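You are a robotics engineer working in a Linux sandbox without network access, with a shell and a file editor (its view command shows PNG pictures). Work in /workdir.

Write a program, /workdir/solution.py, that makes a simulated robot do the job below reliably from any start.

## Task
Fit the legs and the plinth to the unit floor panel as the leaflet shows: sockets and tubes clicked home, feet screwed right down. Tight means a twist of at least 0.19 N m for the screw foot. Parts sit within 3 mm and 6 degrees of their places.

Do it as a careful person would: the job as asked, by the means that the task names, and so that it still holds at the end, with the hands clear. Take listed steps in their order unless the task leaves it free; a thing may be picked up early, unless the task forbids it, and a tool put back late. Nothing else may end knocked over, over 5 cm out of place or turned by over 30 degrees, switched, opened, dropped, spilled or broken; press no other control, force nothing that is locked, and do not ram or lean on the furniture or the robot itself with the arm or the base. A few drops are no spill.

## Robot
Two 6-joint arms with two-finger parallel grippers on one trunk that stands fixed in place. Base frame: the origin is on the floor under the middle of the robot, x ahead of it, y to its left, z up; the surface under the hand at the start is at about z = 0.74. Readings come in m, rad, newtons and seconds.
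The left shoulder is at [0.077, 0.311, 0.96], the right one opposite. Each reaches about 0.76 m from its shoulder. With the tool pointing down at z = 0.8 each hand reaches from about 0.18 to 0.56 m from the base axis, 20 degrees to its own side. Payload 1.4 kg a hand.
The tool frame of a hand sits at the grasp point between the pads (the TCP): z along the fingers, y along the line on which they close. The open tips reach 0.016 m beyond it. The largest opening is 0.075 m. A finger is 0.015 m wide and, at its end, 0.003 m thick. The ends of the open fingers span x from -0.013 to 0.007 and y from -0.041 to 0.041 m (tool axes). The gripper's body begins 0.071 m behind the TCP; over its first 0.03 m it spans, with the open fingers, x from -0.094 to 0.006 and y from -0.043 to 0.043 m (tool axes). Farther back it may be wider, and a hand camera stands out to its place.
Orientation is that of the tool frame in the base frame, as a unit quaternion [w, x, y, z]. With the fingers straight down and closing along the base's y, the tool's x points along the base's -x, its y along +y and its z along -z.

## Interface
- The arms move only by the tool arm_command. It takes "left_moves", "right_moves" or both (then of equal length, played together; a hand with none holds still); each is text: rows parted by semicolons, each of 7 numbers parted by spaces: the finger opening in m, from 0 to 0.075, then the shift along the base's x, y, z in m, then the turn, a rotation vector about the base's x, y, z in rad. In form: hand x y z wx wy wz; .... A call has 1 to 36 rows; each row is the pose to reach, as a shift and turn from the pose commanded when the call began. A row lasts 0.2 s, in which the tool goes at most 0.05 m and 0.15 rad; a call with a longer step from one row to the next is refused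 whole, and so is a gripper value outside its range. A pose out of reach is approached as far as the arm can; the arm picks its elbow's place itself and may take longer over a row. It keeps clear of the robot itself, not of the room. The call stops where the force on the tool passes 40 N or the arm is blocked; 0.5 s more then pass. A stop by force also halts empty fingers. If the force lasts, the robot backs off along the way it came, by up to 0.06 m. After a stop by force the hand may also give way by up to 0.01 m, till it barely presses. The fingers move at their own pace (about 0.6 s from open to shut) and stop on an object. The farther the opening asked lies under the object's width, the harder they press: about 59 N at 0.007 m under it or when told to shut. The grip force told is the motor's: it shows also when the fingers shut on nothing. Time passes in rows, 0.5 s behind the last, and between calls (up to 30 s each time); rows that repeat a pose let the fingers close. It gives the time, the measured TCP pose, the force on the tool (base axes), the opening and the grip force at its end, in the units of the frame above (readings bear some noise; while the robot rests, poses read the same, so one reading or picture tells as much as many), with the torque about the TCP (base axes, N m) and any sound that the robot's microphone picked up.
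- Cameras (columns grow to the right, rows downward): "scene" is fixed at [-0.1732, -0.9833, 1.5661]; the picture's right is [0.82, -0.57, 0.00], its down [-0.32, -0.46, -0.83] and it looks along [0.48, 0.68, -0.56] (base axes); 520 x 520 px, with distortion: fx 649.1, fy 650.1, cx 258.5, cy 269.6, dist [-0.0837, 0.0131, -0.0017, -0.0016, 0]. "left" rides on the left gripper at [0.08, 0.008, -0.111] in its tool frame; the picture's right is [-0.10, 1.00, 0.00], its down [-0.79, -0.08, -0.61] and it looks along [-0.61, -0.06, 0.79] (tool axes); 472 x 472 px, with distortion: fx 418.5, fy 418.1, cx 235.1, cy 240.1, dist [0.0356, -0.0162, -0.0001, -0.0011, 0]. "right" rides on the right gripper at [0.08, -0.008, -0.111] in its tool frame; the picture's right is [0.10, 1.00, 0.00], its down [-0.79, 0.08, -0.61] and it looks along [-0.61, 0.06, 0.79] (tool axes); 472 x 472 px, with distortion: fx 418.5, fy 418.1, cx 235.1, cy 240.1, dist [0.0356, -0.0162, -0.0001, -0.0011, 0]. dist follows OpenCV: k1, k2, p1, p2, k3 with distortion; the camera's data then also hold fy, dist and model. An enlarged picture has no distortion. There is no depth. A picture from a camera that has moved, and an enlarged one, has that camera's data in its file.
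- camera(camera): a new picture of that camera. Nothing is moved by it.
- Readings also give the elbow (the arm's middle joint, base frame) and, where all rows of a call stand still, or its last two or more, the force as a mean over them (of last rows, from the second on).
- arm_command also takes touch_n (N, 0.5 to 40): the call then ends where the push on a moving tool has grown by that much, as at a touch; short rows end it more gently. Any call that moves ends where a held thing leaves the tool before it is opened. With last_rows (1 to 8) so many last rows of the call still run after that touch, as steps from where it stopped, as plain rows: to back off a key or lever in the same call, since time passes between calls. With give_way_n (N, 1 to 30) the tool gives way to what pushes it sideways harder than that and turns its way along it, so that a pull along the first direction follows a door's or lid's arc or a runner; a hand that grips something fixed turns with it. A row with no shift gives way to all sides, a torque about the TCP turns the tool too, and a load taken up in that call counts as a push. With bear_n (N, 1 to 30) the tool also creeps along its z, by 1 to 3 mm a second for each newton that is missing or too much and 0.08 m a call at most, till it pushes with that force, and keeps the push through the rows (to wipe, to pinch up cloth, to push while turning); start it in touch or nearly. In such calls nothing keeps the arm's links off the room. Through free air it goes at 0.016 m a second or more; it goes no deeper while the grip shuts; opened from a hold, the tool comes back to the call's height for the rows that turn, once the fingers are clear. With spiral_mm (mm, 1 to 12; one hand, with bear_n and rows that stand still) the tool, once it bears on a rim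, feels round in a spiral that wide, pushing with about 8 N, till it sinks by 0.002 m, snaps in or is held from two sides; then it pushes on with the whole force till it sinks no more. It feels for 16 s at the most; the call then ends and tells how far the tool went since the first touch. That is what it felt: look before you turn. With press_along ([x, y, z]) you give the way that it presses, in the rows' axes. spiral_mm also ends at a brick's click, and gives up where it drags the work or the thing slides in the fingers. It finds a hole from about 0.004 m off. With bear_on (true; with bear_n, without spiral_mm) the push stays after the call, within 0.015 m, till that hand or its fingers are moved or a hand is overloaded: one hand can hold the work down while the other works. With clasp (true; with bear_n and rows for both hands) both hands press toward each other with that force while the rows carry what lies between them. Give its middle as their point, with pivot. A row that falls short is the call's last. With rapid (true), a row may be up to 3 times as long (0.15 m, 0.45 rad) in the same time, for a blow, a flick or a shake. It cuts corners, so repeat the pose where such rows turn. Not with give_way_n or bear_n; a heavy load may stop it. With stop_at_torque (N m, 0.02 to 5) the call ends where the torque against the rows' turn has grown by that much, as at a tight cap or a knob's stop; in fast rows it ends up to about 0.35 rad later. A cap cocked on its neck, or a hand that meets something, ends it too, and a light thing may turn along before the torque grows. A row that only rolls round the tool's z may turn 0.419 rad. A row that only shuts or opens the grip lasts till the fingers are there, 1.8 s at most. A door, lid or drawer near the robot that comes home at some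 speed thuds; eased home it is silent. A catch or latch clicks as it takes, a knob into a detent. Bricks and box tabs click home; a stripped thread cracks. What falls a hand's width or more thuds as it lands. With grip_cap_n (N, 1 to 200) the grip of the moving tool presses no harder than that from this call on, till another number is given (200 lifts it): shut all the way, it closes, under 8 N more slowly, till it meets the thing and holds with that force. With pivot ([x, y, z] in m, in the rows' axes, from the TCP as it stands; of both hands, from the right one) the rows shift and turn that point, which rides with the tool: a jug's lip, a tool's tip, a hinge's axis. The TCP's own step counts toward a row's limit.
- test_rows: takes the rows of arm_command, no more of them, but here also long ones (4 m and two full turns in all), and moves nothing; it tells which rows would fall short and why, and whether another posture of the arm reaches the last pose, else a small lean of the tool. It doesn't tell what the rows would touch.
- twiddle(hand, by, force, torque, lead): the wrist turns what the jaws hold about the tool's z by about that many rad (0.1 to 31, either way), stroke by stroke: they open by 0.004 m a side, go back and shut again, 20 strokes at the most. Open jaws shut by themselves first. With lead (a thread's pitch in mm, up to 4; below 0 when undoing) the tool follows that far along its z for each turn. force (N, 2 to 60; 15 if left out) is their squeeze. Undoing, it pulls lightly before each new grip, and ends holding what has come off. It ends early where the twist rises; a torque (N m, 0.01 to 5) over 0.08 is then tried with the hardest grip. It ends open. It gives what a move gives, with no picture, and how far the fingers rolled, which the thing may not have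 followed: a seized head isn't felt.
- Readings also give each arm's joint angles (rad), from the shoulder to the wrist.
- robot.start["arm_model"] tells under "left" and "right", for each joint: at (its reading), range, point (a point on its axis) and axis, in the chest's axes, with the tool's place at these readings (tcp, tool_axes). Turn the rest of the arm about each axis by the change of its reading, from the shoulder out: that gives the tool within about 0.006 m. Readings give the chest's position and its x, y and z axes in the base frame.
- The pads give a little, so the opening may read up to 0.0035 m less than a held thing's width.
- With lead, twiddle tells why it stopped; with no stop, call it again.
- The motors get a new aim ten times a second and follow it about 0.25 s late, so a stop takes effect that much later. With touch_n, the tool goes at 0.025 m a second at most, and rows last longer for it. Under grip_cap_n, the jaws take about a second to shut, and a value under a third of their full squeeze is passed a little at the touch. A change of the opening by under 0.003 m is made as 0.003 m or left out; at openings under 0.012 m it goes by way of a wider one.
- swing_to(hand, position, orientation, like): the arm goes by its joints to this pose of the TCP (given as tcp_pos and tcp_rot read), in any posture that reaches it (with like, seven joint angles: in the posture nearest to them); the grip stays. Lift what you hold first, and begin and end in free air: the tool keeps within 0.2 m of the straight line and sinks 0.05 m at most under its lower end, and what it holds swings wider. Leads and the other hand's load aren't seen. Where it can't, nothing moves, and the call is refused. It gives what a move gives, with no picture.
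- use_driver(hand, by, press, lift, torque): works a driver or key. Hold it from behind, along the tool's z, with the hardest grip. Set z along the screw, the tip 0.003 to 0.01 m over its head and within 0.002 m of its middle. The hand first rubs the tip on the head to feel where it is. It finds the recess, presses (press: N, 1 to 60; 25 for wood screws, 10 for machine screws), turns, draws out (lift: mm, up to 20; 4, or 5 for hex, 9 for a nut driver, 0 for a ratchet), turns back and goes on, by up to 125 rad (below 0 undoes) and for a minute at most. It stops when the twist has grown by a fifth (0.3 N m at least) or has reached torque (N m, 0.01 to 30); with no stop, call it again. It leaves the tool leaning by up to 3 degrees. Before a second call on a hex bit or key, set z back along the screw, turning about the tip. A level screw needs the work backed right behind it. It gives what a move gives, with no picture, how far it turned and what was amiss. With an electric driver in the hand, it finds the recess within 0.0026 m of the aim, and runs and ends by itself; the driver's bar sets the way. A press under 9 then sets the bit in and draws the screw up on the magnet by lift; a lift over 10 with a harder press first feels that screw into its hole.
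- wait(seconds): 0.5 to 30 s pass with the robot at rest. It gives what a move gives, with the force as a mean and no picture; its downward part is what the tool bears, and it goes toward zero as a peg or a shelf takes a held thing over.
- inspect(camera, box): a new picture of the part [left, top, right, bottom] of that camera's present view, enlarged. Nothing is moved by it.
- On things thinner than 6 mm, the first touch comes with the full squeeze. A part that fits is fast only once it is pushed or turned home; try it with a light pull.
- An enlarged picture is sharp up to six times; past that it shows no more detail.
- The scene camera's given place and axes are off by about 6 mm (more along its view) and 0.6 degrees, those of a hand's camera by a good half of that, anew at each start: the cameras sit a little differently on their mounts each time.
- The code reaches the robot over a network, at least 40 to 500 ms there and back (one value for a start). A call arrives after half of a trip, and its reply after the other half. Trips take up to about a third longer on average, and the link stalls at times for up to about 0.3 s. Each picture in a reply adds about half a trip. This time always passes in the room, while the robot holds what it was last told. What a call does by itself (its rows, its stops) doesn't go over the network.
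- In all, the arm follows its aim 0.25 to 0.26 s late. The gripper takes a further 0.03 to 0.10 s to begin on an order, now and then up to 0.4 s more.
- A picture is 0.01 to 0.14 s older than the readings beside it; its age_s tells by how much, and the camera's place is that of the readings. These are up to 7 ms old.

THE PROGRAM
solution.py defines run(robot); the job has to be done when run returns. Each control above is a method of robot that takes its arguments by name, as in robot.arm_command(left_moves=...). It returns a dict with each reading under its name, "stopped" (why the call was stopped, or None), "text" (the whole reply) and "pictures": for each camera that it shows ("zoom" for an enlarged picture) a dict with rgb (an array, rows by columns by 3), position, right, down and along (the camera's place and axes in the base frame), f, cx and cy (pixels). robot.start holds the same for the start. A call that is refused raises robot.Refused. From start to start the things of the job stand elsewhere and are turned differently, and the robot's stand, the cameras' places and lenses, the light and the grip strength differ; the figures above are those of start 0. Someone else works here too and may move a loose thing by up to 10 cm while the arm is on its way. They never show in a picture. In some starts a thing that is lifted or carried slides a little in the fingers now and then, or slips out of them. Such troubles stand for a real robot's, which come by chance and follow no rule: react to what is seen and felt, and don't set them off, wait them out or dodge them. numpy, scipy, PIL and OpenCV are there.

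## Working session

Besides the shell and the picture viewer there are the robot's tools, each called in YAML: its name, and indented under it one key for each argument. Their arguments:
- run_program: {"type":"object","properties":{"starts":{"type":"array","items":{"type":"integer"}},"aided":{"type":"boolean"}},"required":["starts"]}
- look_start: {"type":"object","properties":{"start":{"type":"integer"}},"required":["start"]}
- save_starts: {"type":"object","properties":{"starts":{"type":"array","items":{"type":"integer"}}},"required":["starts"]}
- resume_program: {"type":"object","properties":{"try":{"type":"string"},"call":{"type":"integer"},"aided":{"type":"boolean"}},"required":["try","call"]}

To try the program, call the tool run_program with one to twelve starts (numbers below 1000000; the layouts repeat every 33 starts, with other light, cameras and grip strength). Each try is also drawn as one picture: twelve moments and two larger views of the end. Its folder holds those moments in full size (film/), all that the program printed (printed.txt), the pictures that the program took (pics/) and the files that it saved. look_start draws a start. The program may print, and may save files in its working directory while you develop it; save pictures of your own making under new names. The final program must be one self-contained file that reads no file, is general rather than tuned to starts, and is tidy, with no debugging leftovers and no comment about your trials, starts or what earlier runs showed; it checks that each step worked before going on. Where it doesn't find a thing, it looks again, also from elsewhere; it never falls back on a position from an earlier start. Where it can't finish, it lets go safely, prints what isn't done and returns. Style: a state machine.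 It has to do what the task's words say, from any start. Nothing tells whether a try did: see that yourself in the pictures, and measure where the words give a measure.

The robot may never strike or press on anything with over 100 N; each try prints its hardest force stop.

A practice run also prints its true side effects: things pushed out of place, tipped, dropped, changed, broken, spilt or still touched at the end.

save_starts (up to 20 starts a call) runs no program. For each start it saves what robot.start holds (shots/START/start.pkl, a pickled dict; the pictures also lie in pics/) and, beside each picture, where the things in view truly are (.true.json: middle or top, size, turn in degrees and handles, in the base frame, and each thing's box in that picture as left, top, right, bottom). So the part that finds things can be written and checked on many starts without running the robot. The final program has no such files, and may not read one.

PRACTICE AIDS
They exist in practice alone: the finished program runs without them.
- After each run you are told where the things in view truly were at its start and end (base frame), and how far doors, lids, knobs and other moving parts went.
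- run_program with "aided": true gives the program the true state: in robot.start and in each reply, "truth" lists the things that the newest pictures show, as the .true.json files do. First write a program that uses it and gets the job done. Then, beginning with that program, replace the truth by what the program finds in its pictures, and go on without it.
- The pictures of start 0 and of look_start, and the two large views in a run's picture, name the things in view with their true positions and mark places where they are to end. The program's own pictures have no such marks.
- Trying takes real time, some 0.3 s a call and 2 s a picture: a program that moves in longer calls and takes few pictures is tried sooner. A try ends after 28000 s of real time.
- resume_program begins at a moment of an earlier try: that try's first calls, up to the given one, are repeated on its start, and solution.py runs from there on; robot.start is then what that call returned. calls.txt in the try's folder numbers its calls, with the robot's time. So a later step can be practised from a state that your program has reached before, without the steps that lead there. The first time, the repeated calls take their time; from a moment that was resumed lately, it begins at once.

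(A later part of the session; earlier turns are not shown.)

run_program:
  starts: [301,316,349,334,305,309,382,320,326,328,329,324]
  aided: true

```text
start 301: the program ran to its end; ended at 465 s after 222 calls; force stops 0; side effects: none; picture: runs/059_start301/film.png
truly, at the start (base frame, m): unit floor panel middle [0.505, 0.037, 0.749], turned -90.0 degrees; plinth clip middle [0.34, 0.175, 0.748], turned 177.0 degrees; plinth clip middle [0.388, -0.404, 0.748], turned -138.0 degrees; short navy plinth middle [0.664, 0.025, 0.805], turned -90.0 degrees; leg socket middle [0.65, 0.392, 0.758], turned -177.0 degrees; leg tube middle [0.398, 0.244, 0.79], turned -79.0 degrees; screw foot middle [0.779, 0.306, 0.76], turned 58.0 degrees; leg socket middle [0.481, -0.171, 0.768], turned -90.0 degrees; leg tube middle [0.402, -0.206, 0.756], turned 102.0 degrees; screw foot middle [0.688, -0.198, 0.76], turned -15.0 degrees; leg socket middle [0.484, 0.263, 0.768], turned -87.0 degrees; leg tube middle [0.353, 0.339, 0.79], turned -94.0 degrees; screw foot middle [0.414, 0.454, 0.76], turned -121.0 degrees; leg socket middle [0.481, -0.259, 0.768], turned -90.0 degrees; leg tube middle [0.344, -0.317, 0.756], turned -142.0 degrees; screw foot middle [0.502, -0.359, 0.76], turned 116.0 degrees
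truly, at the end (base frame, m): unit floor panel middle [0.505, 0.037, 0.749], turned -90.0 degrees; plinth clip middle [0.34, 0.175, 0.748], turned 177.0 degrees; plinth clip middle [0.388, -0.404, 0.748], turned -138.0 degrees; short navy plinth middle [0.664, 0.025, 0.805], turned -90.0 degrees; leg socket middle [0.65, 0.392, 0.758], turned -177.0 degrees; leg tube middle [0.398, 0.244, 0.79], turned -79.0 degrees; screw foot middle [0.823, 0.277, 0.76], turned -9.0 degrees; leg socket middle [0.481, -0.171, 0.768], turned -90.0 degrees; leg tube middle [0.402, -0.206, 0.756], turned 102.0 degrees; screw foot middle [0.688, -0.198, 0.76], turned -15.0 degrees; leg socket middle [0.484, 0.263, 0.768], turned -87.0 degrees; leg tube middle [0.353, 0.339, 0.79], turned -94.0 degrees; screw foot middle [0.414, 0.454, 0.76], turned -121.0 degrees; leg socket middle [0.481, -0.259, 0.768], turned -90.0 degrees; leg tube middle [0.344, -0.317, 0.756], turned -142.0 degrees; screw foot middle [0.502, -0.359, 0.76], turned 116.0 degrees

start 316: the program ran to its end; ended at 262 s after 147 calls; force stops 0; side effects: none; picture: runs/059_start316/film.png
truly, at the start (base frame, m): unit floor panel middle [0.545, -0.05, 0.749], turned -90.0 degrees; plinth clip middle [0.558, 0.403, 0.748], turned 74.0 degrees; plinth clip middle [0.415, -0.537, 0.748], turned -121.0 degrees; short navy plinth middle [0.711, -0.035, 0.805], turned -85.0 degrees; leg socket middle [0.54, 0.312, 0.759], turned -170.0 degrees; leg tube middle [0.443, 0.139, 0.79], turned 169.0 degrees; screw foot middle [0.748, 0.226, 0.76], turned 138.0 degrees; leg socket middle [0.54, -0.254, 0.768], turned -91.0 degrees; leg tube middle [0.386, -0.212, 0.756], turned 93.0 degrees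; screw foot middle [0.792, -0.301, 0.76], turned -13.0 degrees; leg socket middle [0.531, 0.171, 0.768], turned -90.0 degrees; leg tube middle [0.397, 0.243, 0.756], turned 71.0 degrees; screw foot middle [0.38, -0.034, 0.76], turned -74.0 degrees; leg socket middle [0.54, -0.504, 0.758], turned 61.0 degrees; leg tube middle [0.411, -0.371, 0.756], turned 69.0 degrees; screw foot middle [0.454, -0.255, 0.76], turned 80.0 degrees
truly, at the end (base frame, m): unit floor panel middle [0.545, -0.05, 0.749], turned -90.0 degrees; plinth clip middle [0.558, 0.403, 0.748], turned 74.0 degrees; plinth clip middle [0.415, -0.537, 0.748], turned -121.0 degrees; short navy plinth middle [0.711, -0.035, 0.805], turned -85.0 degrees; leg socket middle [0.54, 0.312, 0.759], turned -170.0 degrees; leg tube middle [0.443, 0.139, 0.79], turned 169.0 degrees; screw foot middle [0.748, 0.226, 0.76], turned 138.0 degrees; leg socket middle [0.54, -0.254, 0.768], turned -91.0 degrees; leg tube middle [0.386, -0.212, 0.756], turned 93.0 degrees; screw foot middle [0.842, -0.385, 0.76], turned 4.0 degrees; leg socket middle [0.531, 0.171, 0.768], turned -90.0 degrees; leg tube middle [0.397, 0.243, 0.756], turned 71.0 degrees; screw foot middle [0.38, -0.034, 0.76], turned -74.0 degrees; leg socket middle [0.54, -0.504, 0.758], turned 61.0 degrees; leg tube middle [0.411, -0.371, 0.756], turned 69.0 degrees; screw foot middle [0.454, -0.255, 0.76], turned 80.0 degrees

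start 349: the program ran to its end; ended at 781 s after 399 calls; force stops 0; side effects: none; picture: runs/059_start349/film.png
truly, at the start (base frame, m): unit floor panel middle [0.545, -0.05, 0.749], turned -90.0 degrees; plinth clip middle [0.558, 0.403, 0.748], turned 74.0 degrees; plinth clip middle [0.415, -0.537, 0.748], turned -121.0 degrees; short navy plinth middle [0.711, -0.035, 0.805], turned -85.0 degrees; leg tube middle [0.443, 0.139, 0.79], turned 169.0 degrees; screw foot middle [0.748, 0.226, 0.76], turned 138.0 degrees; leg socket middle [0.54, -0.254, 0.768], turned -91.0 degrees; leg tube middle [0.386, -0.212, 0.756], turned 93.0 degrees; screw foot middle [0.792, -0.301, 0.76], turned -13.0 degrees; leg socket middle [0.531, 0.171, 0.768], turned -90.0 degrees; leg tube middle [0.397, 0.243, 0.756], turned 71.0 degrees; screw foot middle [0.38, -0.034, 0.76], turned -74.0 degrees; leg socket middle [0.54, -0.504, 0.758], turned 61.0 degrees; leg tube middle [0.411, -0.371, 0.756], turned 69.0 degrees; screw foot middle [0.454, -0.255, 0.76], turned 80.0 degrees; leg parts holder middle [0.583, -0.298, 0.751], turned -91.0 degrees
truly, at the end (base frame, m): unit floor panel middle [0.545, -0.05, 0.749], turned -90.0 degrees; plinth clip middle [0.558, 0.403, 0.748], turned 74.0 degrees; plinth clip middle [0.415, -0.537, 0.748], turned -121.0 degrees; short navy plinth middle [0.711, -0.035, 0.805], turned -85.0 degrees; leg socket middle [0.54, 0.312, 0.759], turned -170.0 degrees; leg tube middle [0.443, 0.139, 0.79], turned 169.0 degrees; screw foot middle [0.748, 0.226, 0.76], turned 138.0 degrees; leg socket middle [0.54, -0.254, 0.768], turned -91.0 degrees; leg tube middle [0.386, -0.212, 0.756], turned 93.0 degrees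; screw foot middle [0.813, -0.296, 0.76], turned -16.0 degrees; leg tube middle [0.397, 0.243, 0.756], turned 71.0 degrees; screw foot middle [0.38, -0.034, 0.76], turned -74.0 degrees; leg socket middle [0.54, -0.504, 0.758], turned 61.0 degrees; leg tube middle [0.411, -0.371, 0.756], turned 69.0 degrees; screw foot middle [0.454, -0.255, 0.76], turned 80.0 degrees; leg parts holder middle [0.583, -0.298, 0.751], turned -91.0 degrees

start 334: the program ran to its end; ended at 663 s after 358 calls; force stops 0; side effects: none; picture: runs/059_start334/film.png
truly, at the start (base frame, m): unit floor panel middle [0.505, 0.037, 0.749], turned -90.0 degrees; plinth clip middle [0.34, 0.175, 0.748], turned 177.0 degrees; plinth clip middle [0.388, -0.404, 0.748], turned -138.0 degrees; short navy plinth middle [0.664, 0.025, 0.805], turned -90.0 degrees; leg socket middle [0.65, 0.392, 0.758], turned -177.0 degrees; leg tube middle [0.398, 0.244, 0.79], turned -79.0 degrees; screw foot middle [0.779, 0.306, 0.76], turned 58.0 degrees; leg socket middle [0.481, -0.171, 0.768], turned -90.0 degrees; leg tube middle [0.402, -0.206, 0.756], turned 102.0 degrees; screw foot middle [0.688, -0.198, 0.76], turned -15.0 degrees; leg socket middle [0.484, 0.263, 0.768], turned -87.0 degrees; leg tube middle [0.353, 0.339, 0.79], turned -94.0 degrees; screw foot middle [0.414, 0.454, 0.76], turned -121.0 degrees; leg socket middle [0.481, -0.259, 0.768], turned -90.0 degrees; leg tube middle [0.344, -0.317, 0.756], turned -142.0 degrees; screw foot middle [0.502, -0.359, 0.76], turned 116.0 degrees
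truly, at the end (base frame, m): unit floor panel middle [0.505, 0.037, 0.749], turned -90.0 degrees; plinth clip middle [0.34, 0.175, 0.748], turned 177.0 degrees; plinth clip middle [0.388, -0.404, 0.748], turned -138.0 degrees; short navy plinth middle [0.664, 0.025, 0.805], turned -90.0 degrees; leg socket middle [0.65, 0.392, 0.758], turned -177.0 degrees; leg tube middle [0.398, 0.244, 0.79], turned -79.0 degrees; screw foot middle [0.693, 0.305, 0.76], turned 71.0 degrees; leg socket middle [0.481, -0.171, 0.768], turned -90.0 degrees; leg tube middle [0.402, -0.206, 0.756], turned 102.0 degrees; screw foot middle [0.688, -0.198, 0.76], turned -15.0 degrees; leg socket middle [0.484, 0.263, 0.768], turned -87.0 degrees; leg tube middle [0.353, 0.339, 0.79], turned -94.0 degrees; screw foot middle [0.414, 0.454, 0.76], turned -121.0 degrees; leg socket middle [0.481, -0.259, 0.768], turned -90.0 degrees; leg tube middle [0.344, -0.317, 0.756], turned -142.0 degrees; screw foot middle [0.502, -0.359, 0.76], turned 116.0 degrees

start 305: the program ran to its end; ended at 247 s after 134 calls; force stops 0; side effects: none; picture: runs/059_start305/film.png
truly, at the start (base frame, m): unit floor panel middle [0.505, -0.099, 0.749], turned -89.0 degrees; plinth clip middle [0.694, 0.245, 0.748], turned -26.0 degrees; plinth clip middle [0.379, -0.534, 0.748], turned 26.0 degrees; short navy plinth middle [0.663, -0.1, 0.805], turned -90.0 degrees; leg socket middle [0.493, 0.216, 0.768], turned -89.0 degrees; leg tube middle [0.335, 0.124, 0.756], turned -33.0 degrees; screw foot middle [0.737, 0.105, 0.76], turned -58.0 degrees; leg socket middle [0.5, -0.321, 0.768], turned -94.0 degrees; leg tube middle [0.344, -0.186, 0.756], turned -98.0 degrees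; screw foot middle [0.504, -0.548, 0.76], turned 28.0 degrees; leg socket middle [0.495, 0.128, 0.768], turned -89.0 degrees; leg tube middle [0.38, 0.225, 0.756], turned 139.0 degrees; screw foot middle [0.583, 0.353, 0.76], turned -72.0 degrees; leg socket middle [0.483, -0.473, 0.759], turned 95.0 degrees; leg tube middle [0.393, -0.446, 0.756], turned 1.0 degrees; screw foot middle [0.35, -0.368, 0.76], turned -3.0 degrees
truly, at the end (base frame, m): unit floor panel middle [0.505, -0.099, 0.749], turned -89.0 degrees; plinth clip middle [0.694, 0.245, 0.748], turned -26.0 degrees; plinth clip middle [0.379, -0.534, 0.748], turned 26.0 degrees; short navy plinth middle [0.663, -0.1, 0.805], turned -90.0 degrees; leg socket middle [0.491, 0.217, 0.768], turned -88.0 degrees; leg tube middle [0.335, 0.124, 0.756], turned -33.0 degrees; screw foot middle [0.658, 0.151, 0.76], turned -60.0 degrees; leg socket middle [0.5, -0.321, 0.768], turned -94.0 degrees; leg tube middle [0.344, -0.186, 0.756], turned -98.0 degrees; screw foot middle [0.504, -0.548, 0.76], turned 28.0 degrees; leg socket middle [0.495, 0.129, 0.768], turned -88.0 degrees; leg tube middle [0.38, 0.225, 0.756], turned 139.0 degrees; screw foot middle [0.583, 0.353, 0.76], turned -72.0 degrees; leg socket middle [0.483, -0.473, 0.759], turned 95.0 degrees; leg tube middle [0.393, -0.446, 0.756], turned 1.0 degrees; screw foot middle [0.35, -0.368, 0.76], turned -3.0 degrees

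start 309: the program ran to its end; ended at 688 s after 366 calls; force stops 0; side effects: none; picture: runs/059_start309/film.png
truly, at the start (base frame, m): unit floor panel middle [0.463, -0.045, 0.749], turned -6.0 degrees; plinth clip middle [0.351, 0.398, 0.748], turned 27.0 degrees; plinth clip middle [0.496, -0.476, 0.748], turned 151.0 degrees; short navy plinth middle [0.672, -0.074, 0.805], turned -89.0 degrees; leg socket middle [0.495, 0.256, 0.768], turned -90.0 degrees; leg tube middle [0.366, 0.152, 0.756], turned 124.0 degrees; screw foot middle [0.442, 0.369, 0.76], turned 0.0 degrees; leg socket middle [0.481, -0.271, 0.768], turned -90.0 degrees; leg tube middle [0.388, -0.239, 0.756], turned -125.0 degrees; screw foot middle [0.569, -0.271, 0.766], turned -90.0 degrees; leg socket middle [0.494, 0.168, 0.768], turned -90.0 degrees; leg tube middle [0.383, 0.228, 0.756], turned 134.0 degrees; screw foot middle [0.738, 0.128, 0.76], turned 101.0 degrees; leg socket middle [0.378, -0.428, 0.758], turned -111.0 degrees; leg tube middle [0.386, -0.332, 0.79], turned -79.0 degrees; screw foot middle [0.681, -0.316, 0.76], turned 20.0 degrees
truly, at the end (base frame, m): unit floor panel middle [0.463, -0.045, 0.749], turned -6.0 degrees; plinth clip middle [0.351, 0.398, 0.748], turned 27.0 degrees; plinth clip middle [0.496, -0.476, 0.748], turned 151.0 degrees; short navy plinth middle [0.673, -0.075, 0.805], turned -89.0 degrees; leg socket middle [0.494, 0.256, 0.768], turned -90.0 degrees; leg tube middle [0.366, 0.152, 0.756], turned 124.0 degrees; screw foot middle [0.442, 0.369, 0.76], turned 0.0 degrees; leg socket middle [0.481, -0.271, 0.768], turned -90.0 degrees; leg tube middle [0.388, -0.239, 0.756], turned -125.0 degrees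; screw foot middle [0.569, -0.271, 0.766], turned -90.0 degrees; leg socket middle [0.494, 0.168, 0.768], turned -90.0 degrees; leg tube middle [0.383, 0.228, 0.756], turned 134.0 degrees; screw foot middle [0.704, 0.08, 0.76], turned -138.0 degrees; leg socket middle [0.378, -0.428, 0.758], turned -111.0 degrees; leg tube middle [0.386, -0.332, 0.79], turned -79.0 degrees; screw foot middle [0.681, -0.316, 0.76], turned 20.0 degrees

start 382: the program ran to its end; ended at 227 s after 129 calls; force stops 0; side effects: none; picture: runs/059_start382/film.png
truly, at the start (base frame, m): unit floor panel middle [0.545, -0.05, 0.749], turned -90.0 degrees; plinth clip middle [0.558, 0.403, 0.748], turned 74.0 degrees; plinth clip middle [0.415, -0.537, 0.748], turned -121.0 degrees; short navy plinth middle [0.711, -0.035, 0.805], turned -85.0 degrees; leg socket middle [0.54, 0.312, 0.759], turned -170.0 degrees; leg tube middle [0.443, 0.139, 0.79], turned 169.0 degrees; screw foot middle [0.748, 0.226, 0.76], turned 138.0 degrees; leg socket middle [0.54, -0.254, 0.768], turned -91.0 degrees; leg tube middle [0.386, -0.212, 0.756], turned 93.0 degrees; screw foot middle [0.792, -0.301, 0.76], turned -13.0 degrees; leg socket middle [0.531, 0.171, 0.768], turned -90.0 degrees; leg tube middle [0.397, 0.243, 0.756], turned 71.0 degrees; screw foot middle [0.38, -0.034, 0.76], turned -74.0 degrees; leg socket middle [0.54, -0.504, 0.758], turned 61.0 degrees; leg tube middle [0.411, -0.371, 0.756], turned 69.0 degrees; screw foot middle [0.454, -0.255, 0.76], turned 80.0 degrees
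truly, at the end (base frame, m): unit floor panel middle [0.545, -0.05, 0.749], turned -90.0 degrees; plinth clip middle [0.415, -0.537, 0.748], turned -121.0 degrees; short navy plinth middle [0.711, -0.035, 0.805], turned -85.0 degrees; leg tube middle [0.443, 0.139, 0.79], turned 169.0 degrees; screw foot middle [0.748, 0.226, 0.76], turned 138.0 degrees; leg socket middle [0.539, -0.254, 0.768], turned -91.0 degrees; leg tube middle [0.386, -0.212, 0.756], turned 93.0 degrees; screw foot middle [0.704, -0.3, 0.76], turned -14.0 degrees; leg socket middle [0.531, 0.171, 0.768], turned -90.0 degrees; leg tube middle [0.397, 0.243, 0.756], turned 71.0 degrees; screw foot middle [0.38, -0.034, 0.76], turned -74.0 degrees; leg socket middle [0.54, -0.504, 0.758], turned 61.0 degrees; leg tube middle [0.411, -0.371, 0.756], turned 69.0 degrees; screw foot middle [0.454, -0.255, 0.76], turned 80.0 degrees; leg parts holder middle [0.583, -0.298, 0.751], turned -91.0 degrees; plinth holder middle [0.725, -0.034, 0.754], turned -85.0 degrees

start 320: the program ran to its end; ended at 336 s after 185 calls; force stops 0; side effects: none; picture: runs/059_start320/film.png
truly, at the start (base frame, m): unit floor panel middle [0.468, -0.149, 0.749], turned -87.0 degrees; plinth clip middle [0.458, 0.324, 0.748], turned -90.0 degrees; plinth clip middle [0.444, -0.638, 0.748], turned -34.0 degrees; short navy plinth middle [0.65, -0.144, 0.805], turned -88.0 degrees; leg socket middle [0.495, 0.181, 0.768], turned -87.0 degrees; leg tube middle [0.369, 0.049, 0.756], turned -4.0 degrees; screw foot middle [0.702, 0.076, 0.76], turned -90.0 degrees; leg socket middle [0.481, -0.371, 0.768], turned -90.0 degrees; leg tube middle [0.324, -0.377, 0.756], turned -128.0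 degrees; screw foot middle [0.632, -0.369, 0.76], turned -84.0 degrees; leg socket middle [0.499, 0.093, 0.768], turned -87.0 degrees; screw foot middle [0.56, 0.319, 0.76], turned 144.0 degrees; leg socket middle [0.547, -0.562, 0.758], turned 49.0 degrees; leg tube middle [0.387, -0.452, 0.756], turned -88.0 degrees; screw foot middle [0.731, -0.305, 0.76], turned 79.0 degrees; leg parts holder middle [0.525, -0.415, 0.751], turned -90.0 degrees
truly, at the end (base frame, m): unit floor panel middle [0.468, -0.149, 0.749], turned -87.0 degrees; plinth clip middle [0.458, 0.324, 0.748], turned -90.0 degrees; plinth clip middle [0.444, -0.638, 0.748], turned -34.0 degrees; short navy plinth middle [0.65, -0.144, 0.805], turned -88.0 degrees; leg socket middle [0.495, 0.181, 0.768], turned -87.0 degrees; leg tube middle [0.369, 0.049, 0.756], turned -4.0 degrees; screw foot middle [0.657, 0.154, 0.76], turned -95.0 degrees; leg socket middle [0.481, -0.371, 0.768], turned -90.0 degrees; leg tube middle [0.324, -0.377, 0.756], turned -128.0 degrees; screw foot middle [0.632, -0.369, 0.76], turned -84.0 degrees; leg tube middle [0.389, 0.155, 0.756], turned -152.0 degrees; screw foot middle [0.56, 0.319, 0.76], turned 144.0 degrees; leg socket middle [0.547, -0.562, 0.758], turned 49.0 degrees; leg tube middle [0.387, -0.452, 0.756], turned -88.0 degrees; screw foot middle [0.731, -0.305, 0.76], turned 79.0 degrees; leg parts holder middle [0.541, 0.14, 0.751], turned -87.0 degrees

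start 326: the program ran to its end; ended at 318 s after 140 calls; force stops 0; side effects: none; picture: runs/059_start326/film.png
truly, at the start (base frame, m): unit floor panel middle [0.49, -0.05, 0.749], turned -97.0 degrees; plinth clip middle [0.496, 0.391, 0.748], turned 140.0 degrees; plinth clip middle [0.396, -0.443, 0.748], turned 73.0 degrees; short navy plinth middle [0.681, -0.009, 0.805], turned -96.0 degrees; leg socket middle [0.481, 0.259, 0.768], turned -90.0 degrees; leg tube middle [0.337, 0.204, 0.756], turned 87.0 degrees; screw foot middle [0.745, 0.297, 0.76], turned 88.0 degrees; leg socket middle [0.481, -0.271, 0.768], turned -90.0 degrees; leg tube middle [0.346, -0.284, 0.756], turned 85.0 degrees; screw foot middle [0.568, -0.437, 0.76], turned -110.0 degrees; leg socket middle [0.481, 0.171, 0.768], turned -90.0 degrees; leg tube middle [0.388, 0.183, 0.79], turned -92.0 degrees; screw foot middle [0.381, 0.329, 0.76], turned -4.0 degrees; leg socket middle [0.481, -0.359, 0.768], turned -90.0 degrees; leg tube middle [0.414, -0.279, 0.756], turned -89.0 degrees; screw foot middle [0.753, -0.215, 0.76], turned 155.0 degrees
truly, at the end (base frame, m): unit floor panel middle [0.49, -0.05, 0.749], turned -97.0 degrees; plinth clip middle [0.496, 0.391, 0.748], turned 140.0 degrees; plinth clip middle [0.396, -0.443, 0.748], turned 73.0 degrees; short navy plinth middle [0.681, -0.009, 0.805], turned -96.0 degrees; leg socket middle [0.481, 0.259, 0.768], turned -90.0 degrees; leg tube middle [0.337, 0.204, 0.756], turned 87.0 degrees; screw foot middle [0.745, 0.297, 0.76], turned 88.0 degrees; leg socket middle [0.481, -0.271, 0.768], turned -90.0 degrees; leg tube middle [0.346, -0.284, 0.756], turned 85.0 degrees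; screw foot middle [0.568, -0.437, 0.76], turned -110.0 degrees; leg socket middle [0.481, 0.171, 0.768], turned -90.0 degrees; leg tube middle [0.388, 0.183, 0.79], turned -92.0 degrees; screw foot middle [0.381, 0.329, 0.76], turned -4.0 degrees; leg socket middle [0.481, -0.359, 0.768], turned -90.0 degrees; leg tube middle [0.414, -0.279, 0.756], turned -89.0 degrees; screw foot middle [0.667, -0.229, 0.76], turned 151.0 degrees

start 328: the program ran to its end; ended at 247 s after 138 calls; force stops 0; side effects: none; picture: runs/059_start328/film.png
truly, at the start (base frame, m): unit floor panel middle [0.549, -0.106, 0.749], turned -90.0 degrees; plinth clip middle [0.389, 0.01, 0.748], turned 164.0 degrees; plinth clip middle [0.408, -0.586, 0.748], turned -81.0 degrees; short navy plinth middle [0.738, -0.044, 0.805], turned -84.0 degrees; leg socket middle [0.555, 0.328, 0.758], turned 135.0 degrees; leg tube middle [0.376, 0.139, 0.756], turned 84.0 degrees; screw foot middle [0.422, 0.331, 0.76], turned 54.0 degrees; leg socket middle [0.524, -0.313, 0.768], turned -97.0 degrees; leg tube middle [0.379, -0.302, 0.756], turned -14.0 degrees; screw foot middle [0.75, -0.411, 0.76], turned -62.0 degrees; leg socket middle [0.484, 0.101, 0.759], turned -59.0 degrees; leg tube middle [0.395, 0.199, 0.79], turned -76.0 degrees; screw foot middle [0.698, 0.209, 0.76], turned -162.0 degrees; leg socket middle [0.513, -0.4, 0.768], turned -97.0 degrees; leg tube middle [0.389, -0.436, 0.756], turned -82.0 degrees; screw foot middle [0.372, -0.198, 0.76], turned 154.0 degrees
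truly, at the end (base frame, m): unit floor panel middle [0.549, -0.106, 0.749], turned -90.0 degrees; plinth clip middle [0.389, 0.01, 0.748], turned 164.0 degrees; plinth clip middle [0.408, -0.586, 0.748], turned -81.0 degrees; short navy plinth middle [0.738, -0.044, 0.805], turned -84.0 degrees; leg socket middle [0.555, 0.328, 0.758], turned 135.0 degrees; leg tube middle [0.376, 0.139, 0.756], turned 84.0 degrees; screw foot middle [0.422, 0.331, 0.76], turned 54.0 degrees; leg socket middle [0.522, -0.313, 0.768], turned -97.0 degrees; screw foot middle [0.676, -0.345, 0.76], turned -64.0 degrees; leg socket middle [0.484, 0.101, 0.759], turned -59.0 degrees; leg tube middle [0.395, 0.199, 0.79], turned -76.0 degrees; screw foot middle [0.698, 0.209, 0.76], turned -162.0 degrees; leg socket middle [0.512, -0.401, 0.768], turned -97.0 degrees; leg tube middle [0.389, -0.436, 0.756], turned -82.0 degrees; leg parts holder middle [0.561, -0.362, 0.751], turned -97.0 degrees; plinth holder middle [0.752, -0.043, 0.754], turned -84.0 degrees

start 329: the program ran to its end; ended at 251 s after 142 calls; force stops 0; side effects: none; picture: runs/059_start329/film.png
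truly, at the start (base frame, m): unit floor panel middle [0.475, 0.053, 0.749], turned -86.0 degrees; plinth clip middle [0.359, 0.439, 0.748], turned 156.0 degrees; plinth clip middle [0.397, -0.326, 0.748], turned -108.0 degrees; short navy plinth middle [0.696, -0.012, 0.805], turned -98.0 degrees; leg socket middle [0.481, 0.359, 0.768], turned -90.0 degrees; leg tube middle [0.378, 0.283, 0.756], turned -180.0 degrees; screw foot middle [0.44, 0.46, 0.76], turned -96.0 degrees; screw foot middle [0.653, -0.199, 0.76], turned 135.0 degrees; leg socket middle [0.481, 0.271, 0.768], turned -90.0 degrees; leg tube middle [0.318, 0.312, 0.756], turned -48.0 degrees; screw foot middle [0.75, 0.258, 0.76], turned -26.0 degrees; leg socket middle [0.563, -0.379, 0.758], turned -152.0 degrees; leg tube middle [0.423, -0.239, 0.79], turned -79.0 degrees; screw foot middle [0.434, -0.462, 0.76], turned -155.0 degrees; leg parts holder middle [0.525, 0.315, 0.751], turned -90.0 degrees; leg parts holder middle [0.552, -0.21, 0.751], turned -93.0 degrees
truly, at the end (base frame, m): unit floor panel middle [0.475, 0.053, 0.749], turned -86.0 degrees; plinth clip middle [0.359, 0.439, 0.748], turned 156.0 degrees; plinth clip middle [0.397, -0.326, 0.748], turned -108.0 degrees; short navy plinth middle [0.696, -0.012, 0.805], turned -98.0 degrees; leg socket middle [0.481, 0.359, 0.768], turned -90.0 degrees; leg tube middle [0.378, 0.283, 0.756], turned -180.0 degrees; screw foot middle [0.44, 0.46, 0.76], turned -96.0 degrees; leg socket middle [0.511, -0.164, 0.768], turned -93.0 degrees; leg tube middle [0.343, -0.172, 0.756], turned 154.0 degrees; screw foot middle [0.653, -0.199, 0.76], turned 135.0 degrees; leg socket middle [0.481, 0.271, 0.768], turned -90.0 degrees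; leg tube middle [0.318, 0.312, 0.756], turned -48.0 degrees; screw foot middle [0.661, 0.263, 0.76], turned -23.0 degrees; leg socket middle [0.563, -0.379, 0.758], turned -152.0 degrees; leg tube middle [0.423, -0.239, 0.79], turned -79.0 degrees; screw foot middle [0.434, -0.462, 0.76], turned -155.0 degrees

start 324: the program ran to its end; ended at 639 s after 314 calls; force stops 0; side effects: none; picture: runs/059_start324/film.png
truly, at the start (base frame, m): unit floor panel middle [0.455, 0.058, 0.749], turned -2.0 degrees; plinth clip middle [0.37, 0.442, 0.748], turned -126.0 degrees; plinth clip middle [0.376, -0.392, 0.748], turned -59.0 degrees; short navy plinth middle [0.66, 0.064, 0.805], turned -90.0 degrees; leg socket middle [0.483, 0.447, 0.758], turned 95.0 degrees; leg tube middle [0.361, 0.263, 0.756], turned 1.0 degrees; screw foot middle [0.726, 0.294, 0.76], turned 51.0 degrees; leg socket middle [0.51, -0.147, 0.768], turned -99.0 degrees; leg tube middle [0.354, -0.161, 0.756], turned 79.0 degrees; screw foot middle [0.609, -0.356, 0.76], turned 89.0 degrees; leg socket middle [0.474, 0.244, 0.768], turned -85.0 degrees; leg tube middle [0.377, 0.346, 0.79], turned -57.0 degrees; screw foot middle [0.696, 0.431, 0.76], turned -175.0 degrees; leg socket middle [0.496, -0.234, 0.768], turned -99.0 degrees; leg tube middle [0.402, -0.245, 0.756], turned 98.0 degrees; screw foot middle [0.516, -0.384, 0.76], turned -178.0 degrees
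truly, at the end (base frame, m): unit floor panel middle [0.455, 0.058, 0.749], turned -2.0 degrees; plinth clip middle [0.37, 0.442, 0.748], turned -126.0 degrees; plinth clip middle [0.376, -0.392, 0.748], turned -59.0 degrees; short navy plinth middle [0.66, 0.064, 0.805], turned -90.0 degrees; leg socket middle [0.483, 0.447, 0.758], turned 95.0 degrees; leg tube middle [0.361, 0.263, 0.756], turned 1.0 degrees; screw foot middle [0.679, 0.321, 0.76], turned 41.0 degrees; leg socket middle [0.51, -0.147, 0.768], turned -99.0 degrees; leg tube middle [0.354, -0.161, 0.756], turned 79.0 degrees; screw foot middle [0.609, -0.356, 0.76], turned 89.0 degrees; leg socket middle [0.473, 0.244, 0.768], turned -85.0 degrees; leg tube middle [0.377, 0.346, 0.79], turned -57.0 degrees; screw foot middle [0.696, 0.431, 0.76], turned -175.0 degrees; leg socket middle [0.496, -0.234, 0.768], turned -99.0 degrees; leg tube middle [0.402, -0.245, 0.756], turned 98.0 degrees; screw foot middle [0.516, -0.384, 0.76], turned -178.0 degrees
```

```bash
cd /workdir; for d in runs/059_*; do echo == $d; grep -E "STEP|TRUE|DRAW|DRAG|SETBACK|NO |FIRM|shut|Trace|Error" $d/trace.txt | sed -E 's/^\[([0-9]+) [0-9]+s\]/\1/; s/ +/ /g; s/np.float64//; s/(shut [0-9.]+).*/\1/' | cut -c1-90 | tr '\n' '|' | sed 's/|\([0-9]* STEP\)/\n\1/g'; echo; done
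```

```text
== runs/059_start301
116 STEP 0 [0.781 0.307 0.759] 0 cramped source None|116 DRAG left [0.777 0.315 0.774] [0.732 0.314 0.774]|123 TRUE pawed [0.773, 0.309, 0.76] 58 est [0.781 0.307 0.759]
153 STEP 1 [0.776 0.309 0.758] 59 cramped source None|153 DRAG left [0.771 0.302 0.786] [0.726 0.301 0.786]|160 TRUE pawed [0.791, 0.283, 0.76] 58 est [0.776 0.309 0.758]
188 STEP 2 [0.792 0.282 0.759] 59 cramped source None|188 DRAG left [0.788 0.289 0.786] [0.743 0.29 0.786]|196 TRUE pawed [0.823, 0.277, 0.76] 58 est [0.792 0.282 0.759]
222 STEP 3 [0.826 0.276 0.759] 59 cramped source None|222 NO PLAN|
== runs/059_start305
116 STEP 0 [0.733 0.099 0.758] 0 source ('left', (6.8))|121 shut 0.0181|121 DRAW [-0.085 0.052 0. ] 0|126 TRUE drawn [0.655, 0.155, 0.76] 0 est [0.646 0.154 0.757]
126 STEP 1 [0.646 0.154 0.757] 0 cramped source ('left', (8.8))|131 shut 0.0181|131 NO ROOM|
== runs/059_start309
116 STEP 0 [0.743 0.115 0.759] 0 source ('left', (6.7))|121 shut 0.0207|121 DRAW [-0.097 -0.025 0. ] 9|126 TRUE drawn [0.652, 0.105, 0.76] 0 est [0.65 0.091 0.751]
126 STEP 1 [0.65 0.091 0.751] 0 cramped source None|126 DRAG left [0.651 0.099 0.767] [0.607 0.091 0.767]|136 TRUE pawed [0.67, 0.098, 0.76] 58 est [0.65 0.091 0.751]
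166 STEP 2 [0.675 0.089 0.757] 59 cramped source None|166 DRAG left [0.674 0.098 0.786] [0.63 0.089 0.786]|173 TRUE pawed [0.689, 0.096, 0.76] 59 est [0.675 0.089 0.757]
201 STEP 3 [0.698 0.082 0.757] 59 cramped source None|201 DRAG left [0.691 0.077 0.785] [0.654 0.102 0.785]|208 TRUE pawed [0.686, 0.098, 0.76] 59 est [0.698 0.082 0.757]
234 STEP 4 [0.698 0.082 0.757] 59 cramped source None|234 DRAG left [0.691 0.077 0.785] [0.654 0.102 0.785]|241 TRUE pawed [0.687, 0.1, 0.76] 59 est [0.698 0.082 0.757]
273 STEP 5 [0.698 0.082 0.757] 59 cramped source None|273 DRAG left [0.691 0.077 0.785] [0.654 0.102 0.785]|280 TRUE pawed [0.688, 0.1, 0.76] 59 est [0.698 0.082 0.757]
312 STEP 6 [0.698 0.082 0.757] 59 cramped source None|312 DRAG left [0.691 0.077 0.785] [0.654 0.102 0.785]|319 TRUE pawed [0.653, 0.121, 0.76] 59 est [0.698 0.082 0.757]
349 STEP 7 [0.66 0.109 0.759] 59 source ('left', (0.6))|358 shut 0.0546|361 FIRM OK|
== runs/059_start316
116 STEP 0 [ 0.795 -0.305 0.756] 0 cramped source None|116 DRAG right [ 0.791 -0.313 0.771] [ 0.746 -0.313 0.771]|124 TRUE pawed [0.842, -0.385, 0.76] 58 est [ 0.795 -0.305 0.756]
147 STEP 1 [ 0.843 -0.389 0.76 ] 59 cramped source None|147 NO PLAN|
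== runs/059_start320
116 STEP 0 [0.697 0.07 0.762] 0 source ('left', (6.9))
118 STEP 1 [0.691 0.074 0.754] 0 source ('left', (7.1))|123 shut 0.0186|123 DRAW [-0.043 0.09 0. ] 9|128 TRUE drawn [0.666, 0.162, 0.76] 0 est [0.655 0.165 0.754]
128 STEP 2 [0.655 0.165 0.754] 0 cramped source ('left', (8.9))|135 shut 0.0186|135 DRAW [ 0.039 -0.09 0. ] 0|140 TRUE drawn [0.703, 0.065, 0.76] 0 est [0.698 0.069 0.756]
140 STEP 3 [0.698 0.069 0.756] 0 source ('left', (9.0))|145 shut 0.0154|145 DRAW [-0.042 0.091 0. ] 9|150 TRUE drawn [0.667, 0.148, 0.76] 0 est [0.656 0.153 0.756]
150 STEP 4 [0.656 0.153 0.756] 0 cramped source ('left', (8.8))|155 shut 0.0168|155 DRAW [ 0.039 -0.077 0. ] 0|160 TRUE drawn [0.706, 0.067, 0.76] 0 est [0.697 0.073 0.756]
160 STEP 5 [0.697 0.073 0.756] 0 source ('left', (8.9))
162 STEP 6 [0.697 0.066 0.753] 1 source ('left', (7.6))|167 shut 0.0190|167 DRAW [-0.042 0.091 0. ] 9|172 TRUE drawn [0.672, 0.154, 0.76] 0 est [0.661 0.155 0.752]
172 STEP 7 [0.661 0.155 0.752] 0 source ('left', (0.5))|177 shut 0.0538|180 FIRM OK|
== runs/059_start324
116 STEP 0 [0.726 0.305 0.758] 0 source ('left', (6.7))|125 shut 0.0178|125 DRAW [-0.1 -0. 0. ] 9|130 TRUE drawn [0.632, 0.294, 0.76] 0 est [0.625 0.301 0.755]
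130 STEP 1 [0.625 0.301 0.755] 0 cramped source None|130 DRAG left [0.623 0.293 0.77 ] [0.611 0.337 0.77 ]|137 TRUE pawed [0.653, 0.31, 0.76] 59 est [0.625 0.301 0.755]
165 STEP 2 [0.653 0.319 0.757] 59 cramped source None|165 DRAG left [0.65 0.311 0.786] [0.626 0.349 0.786]|173 TRUE pawed [0.652, 0.301, 0.76] 58 est [0.653 0.319 0.757]
197 STEP 3 [0.653 0.319 0.757] 59 cramped source None|197 DRAG left [0.65 0.311 0.786] [0.626 0.349 0.786]|204 TRUE pawed [0.657, 0.31, 0.76] 59 est [0.653 0.319 0.757]
236 STEP 4 [0.653 0.319 0.757] 59 cramped source None|236 DRAG left [0.65 0.311 0.786] [0.626 0.349 0.786]|243 TRUE pawed [0.655, 0.286, 0.76] 58 est [0.653 0.319 0.757]
271 STEP 5 [0.655 0.295 0.757] 59 cramped source None|271 DRAG left [0.651 0.287 0.785] [0.639 0.331 0.785]|278 TRUE pawed [0.676, 0.315, 0.76] 59 est [0.655 0.295 0.757]
306 STEP 6 [0.674 0.324 0.757] 59 source ('left', (3.3))|311 shut 0.0208|311 NO ROOM|
== runs/059_start326
116 STEP 0 [ 0.762 -0.218 0.759] 0 source ('right', (6.7))|125 shut 0.0215|125 DRAW [-0.099 -0.012 0. ] 9|130 TRUE drawn [0.659, -0.228, 0.76] 0 est [ 0.664 -0.228 0.755]
130 STEP 1 [ 0.664 -0.228 0.755] 0 cramped source ('right', (8.6))|137 shut 0.0175|137 NO ROOM|
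== runs/059_start328
116 STEP 0 [ 0.754 -0.431 0.76 ] 0 source ('right', (7.1))|122 shut 0.0211|122 DRAW [-0.076 0.065 0. ] 0|127 TRUE drawn [0.675, -0.349, 0.76] 0 est [ 0.679 -0.365 0.76 ]
127 STEP 1 [ 0.679 -0.365 0.76 ] 0 cramped source ('right', (9.4))|135 shut 0.0177|135 NO ROOM|
== runs/059_start329
116 STEP 0 [0.743 0.283 0.758] 0 source ('left', (6.7))
118 STEP 1 [0.735 0.279 0.759] 1 source ('left', (6.8))|125 shut 0.0189|125 DRAW [-0.1 0.003 0. ] 0|130 TRUE drawn [0.659, 0.262, 0.76] 0 est [0.637 0.282 0.76 ]
130 STEP 2 [0.637 0.282 0.76 ] 0 source ('left', (6.9))|139 shut 0.0223|139 NO ROOM|
== runs/059_start334
116 STEP 0 [0.781 0.307 0.759] 0 source ('left', (6.8))|122 shut 0.0190|122 DRAW [-0.1 -0.001 0. ] 9|127 TRUE drawn [0.685, 0.305, 0.76] 0 est [0.681 0.304 0.756]
127 STEP 1 [0.681 0.304 0.756] 0 cramped source None|127 DRAG left [0.679 0.296 0.771] [0.636 0.308 0.771]|137 TRUE pawed [0.695, 0.306, 0.76] 58 est [0.681 0.304 0.756]
167 STEP 2 [0.698 0.305 0.758] 59 cramped source None|167 DRAG left [0.694 0.297 0.786] [0.651 0.308 0.786]|175 TRUE pawed [0.695, 0.306, 0.76] 59 est [0.698 0.305 0.758]
201 STEP 3 [0.698 0.305 0.758] 59 cramped source None|201 DRAG left [0.694 0.297 0.786] [0.651 0.308 0.786]|208 TRUE pawed [0.697, 0.306, 0.76] 59 est [0.698 0.305 0.758]
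238 STEP 4 [0.698 0.305 0.758] 59 cramped source None|238 DRAG left [0.694 0.297 0.786] [0.651 0.308 0.786]|246 TRUE pawed [0.7, 0.306, 0.76] 59 est [0.698 0.305 0.758]
274 STEP 5 [0.698 0.305 0.758] 59 cramped source None|274 DRAG left [0.694 0.297 0.786] [0.651 0.308 0.786]|281 TRUE pawed [0.703, 0.306, 0.76] 59 est [0.698 0.305 0.758]
307 STEP 6 [0.698 0.305 0.758] 59 cramped source None|307 DRAG left [0.694 0.297 0.786] [0.651 0.308 0.786]|314 TRUE pawed [0.714, 0.306, 0.76] 59 est [0.698 0.305 0.758]
342 STEP 7 [0.716 0.307 0.757] 59 source ('left', (0.7))|350 shut 0.0530|353 FIRM OK|
== runs/059_start349
116 STEP 0 [ 0.793 -0.307 0.758] 0 cramped source None|116 DRAG right [ 0.789 -0.315 0.772] [ 0.744 -0.314 0.772]|125 TRUE pawed [0.792, -0.297, 0.76] 59 est [ 0.793 -0.307 0.758]
148 STEP 1 [ 0.793 -0.3 0.759] 59 cramped source None|148 DRAG right [ 0.787 -0.293 0.786] [ 0.744 -0.305 0.786]|157 TRUE pawed [0.792, -0.297, 0.76] 59 est [ 0.793 -0.3 0.759]
179 STEP 2 [ 0.793 -0.3 0.759] 59 cramped source None|179 DRAG right [ 0.787 -0.293 0.786] [ 0.744 -0.305 0.786]|187 TRUE pawed [0.792, -0.297, 0.76] 59 est [ 0.793 -0.3 0.759]
211 STEP 3 [ 0.793 -0.3 0.759] 59 cramped source None|211 DRAG right [ 0.787 -0.293 0.786] [ 0.744 -0.305 0.786]|219 TRUE pawed [0.792, -0.297, 0.76] 59 est [ 0.793 -0.3 0.759]
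239 STEP 4 [ 0.793 -0.3 0.759] 59 cramped source None|239 DRAG right [ 0.787 -0.293 0.786] [ 0.744 -0.305 0.786]|246 TRUE pawed [0.796, -0.297, 0.76] 59 est [ 0.793 -0.3 0.759]
268 STEP 5 [ 0.793 -0.3 0.759] 59 cramped source None|268 DRAG right [ 0.787 -0.293 0.786] [ 0.744 -0.305 0.786]|275 TRUE pawed [0.802, -0.298, 0.76] 59 est [ 0.793 -0.3 0.759]
299 STEP 6 [ 0.793 -0.3 0.759] 59 cramped source None|299 DRAG right [ 0.787 -0.293 0.786] [ 0.744 -0.305 0.786]|307 TRUE pawed [0.806, -0.298, 0.76] 59 est [ 0.793 -0.3 0.759]
335 STEP 7 [ 0.793 -0.3 0.759] 59 cramped source None|335 DRAG right [ 0.787 -0.293 0.786] [ 0.744 -0.305 0.786]|344 TRUE pawed [0.806, -0.298, 0.76] 59 est [ 0.793 -0.3 0.759]
366 STEP 8 [ 0.81 -0.305 0.76 ] 59 cramped source None|366 DRAG right [ 0.804 -0.312 0.787] [ 0.759 -0.312 0.787]|373 TRUE pawed [0.813, -0.296, 0.76] 59 est [ 0.81 -0.305 0.76 ]|
== runs/059_start382
116 STEP 0 [ 0.797 -0.304 0.758] 0 source ('right', (7.3))|124 shut 0.0182|124 DRAW [-0.1 0. 0. ] 9|129 TRUE drawn [0.704, -0.3, 0.76] 0 est [ 0.697 -0.302 0.756]
129 STEP 1 [ 0.697 -0.302 0.756] 0 cramped source None|129 NO PLAN|
```

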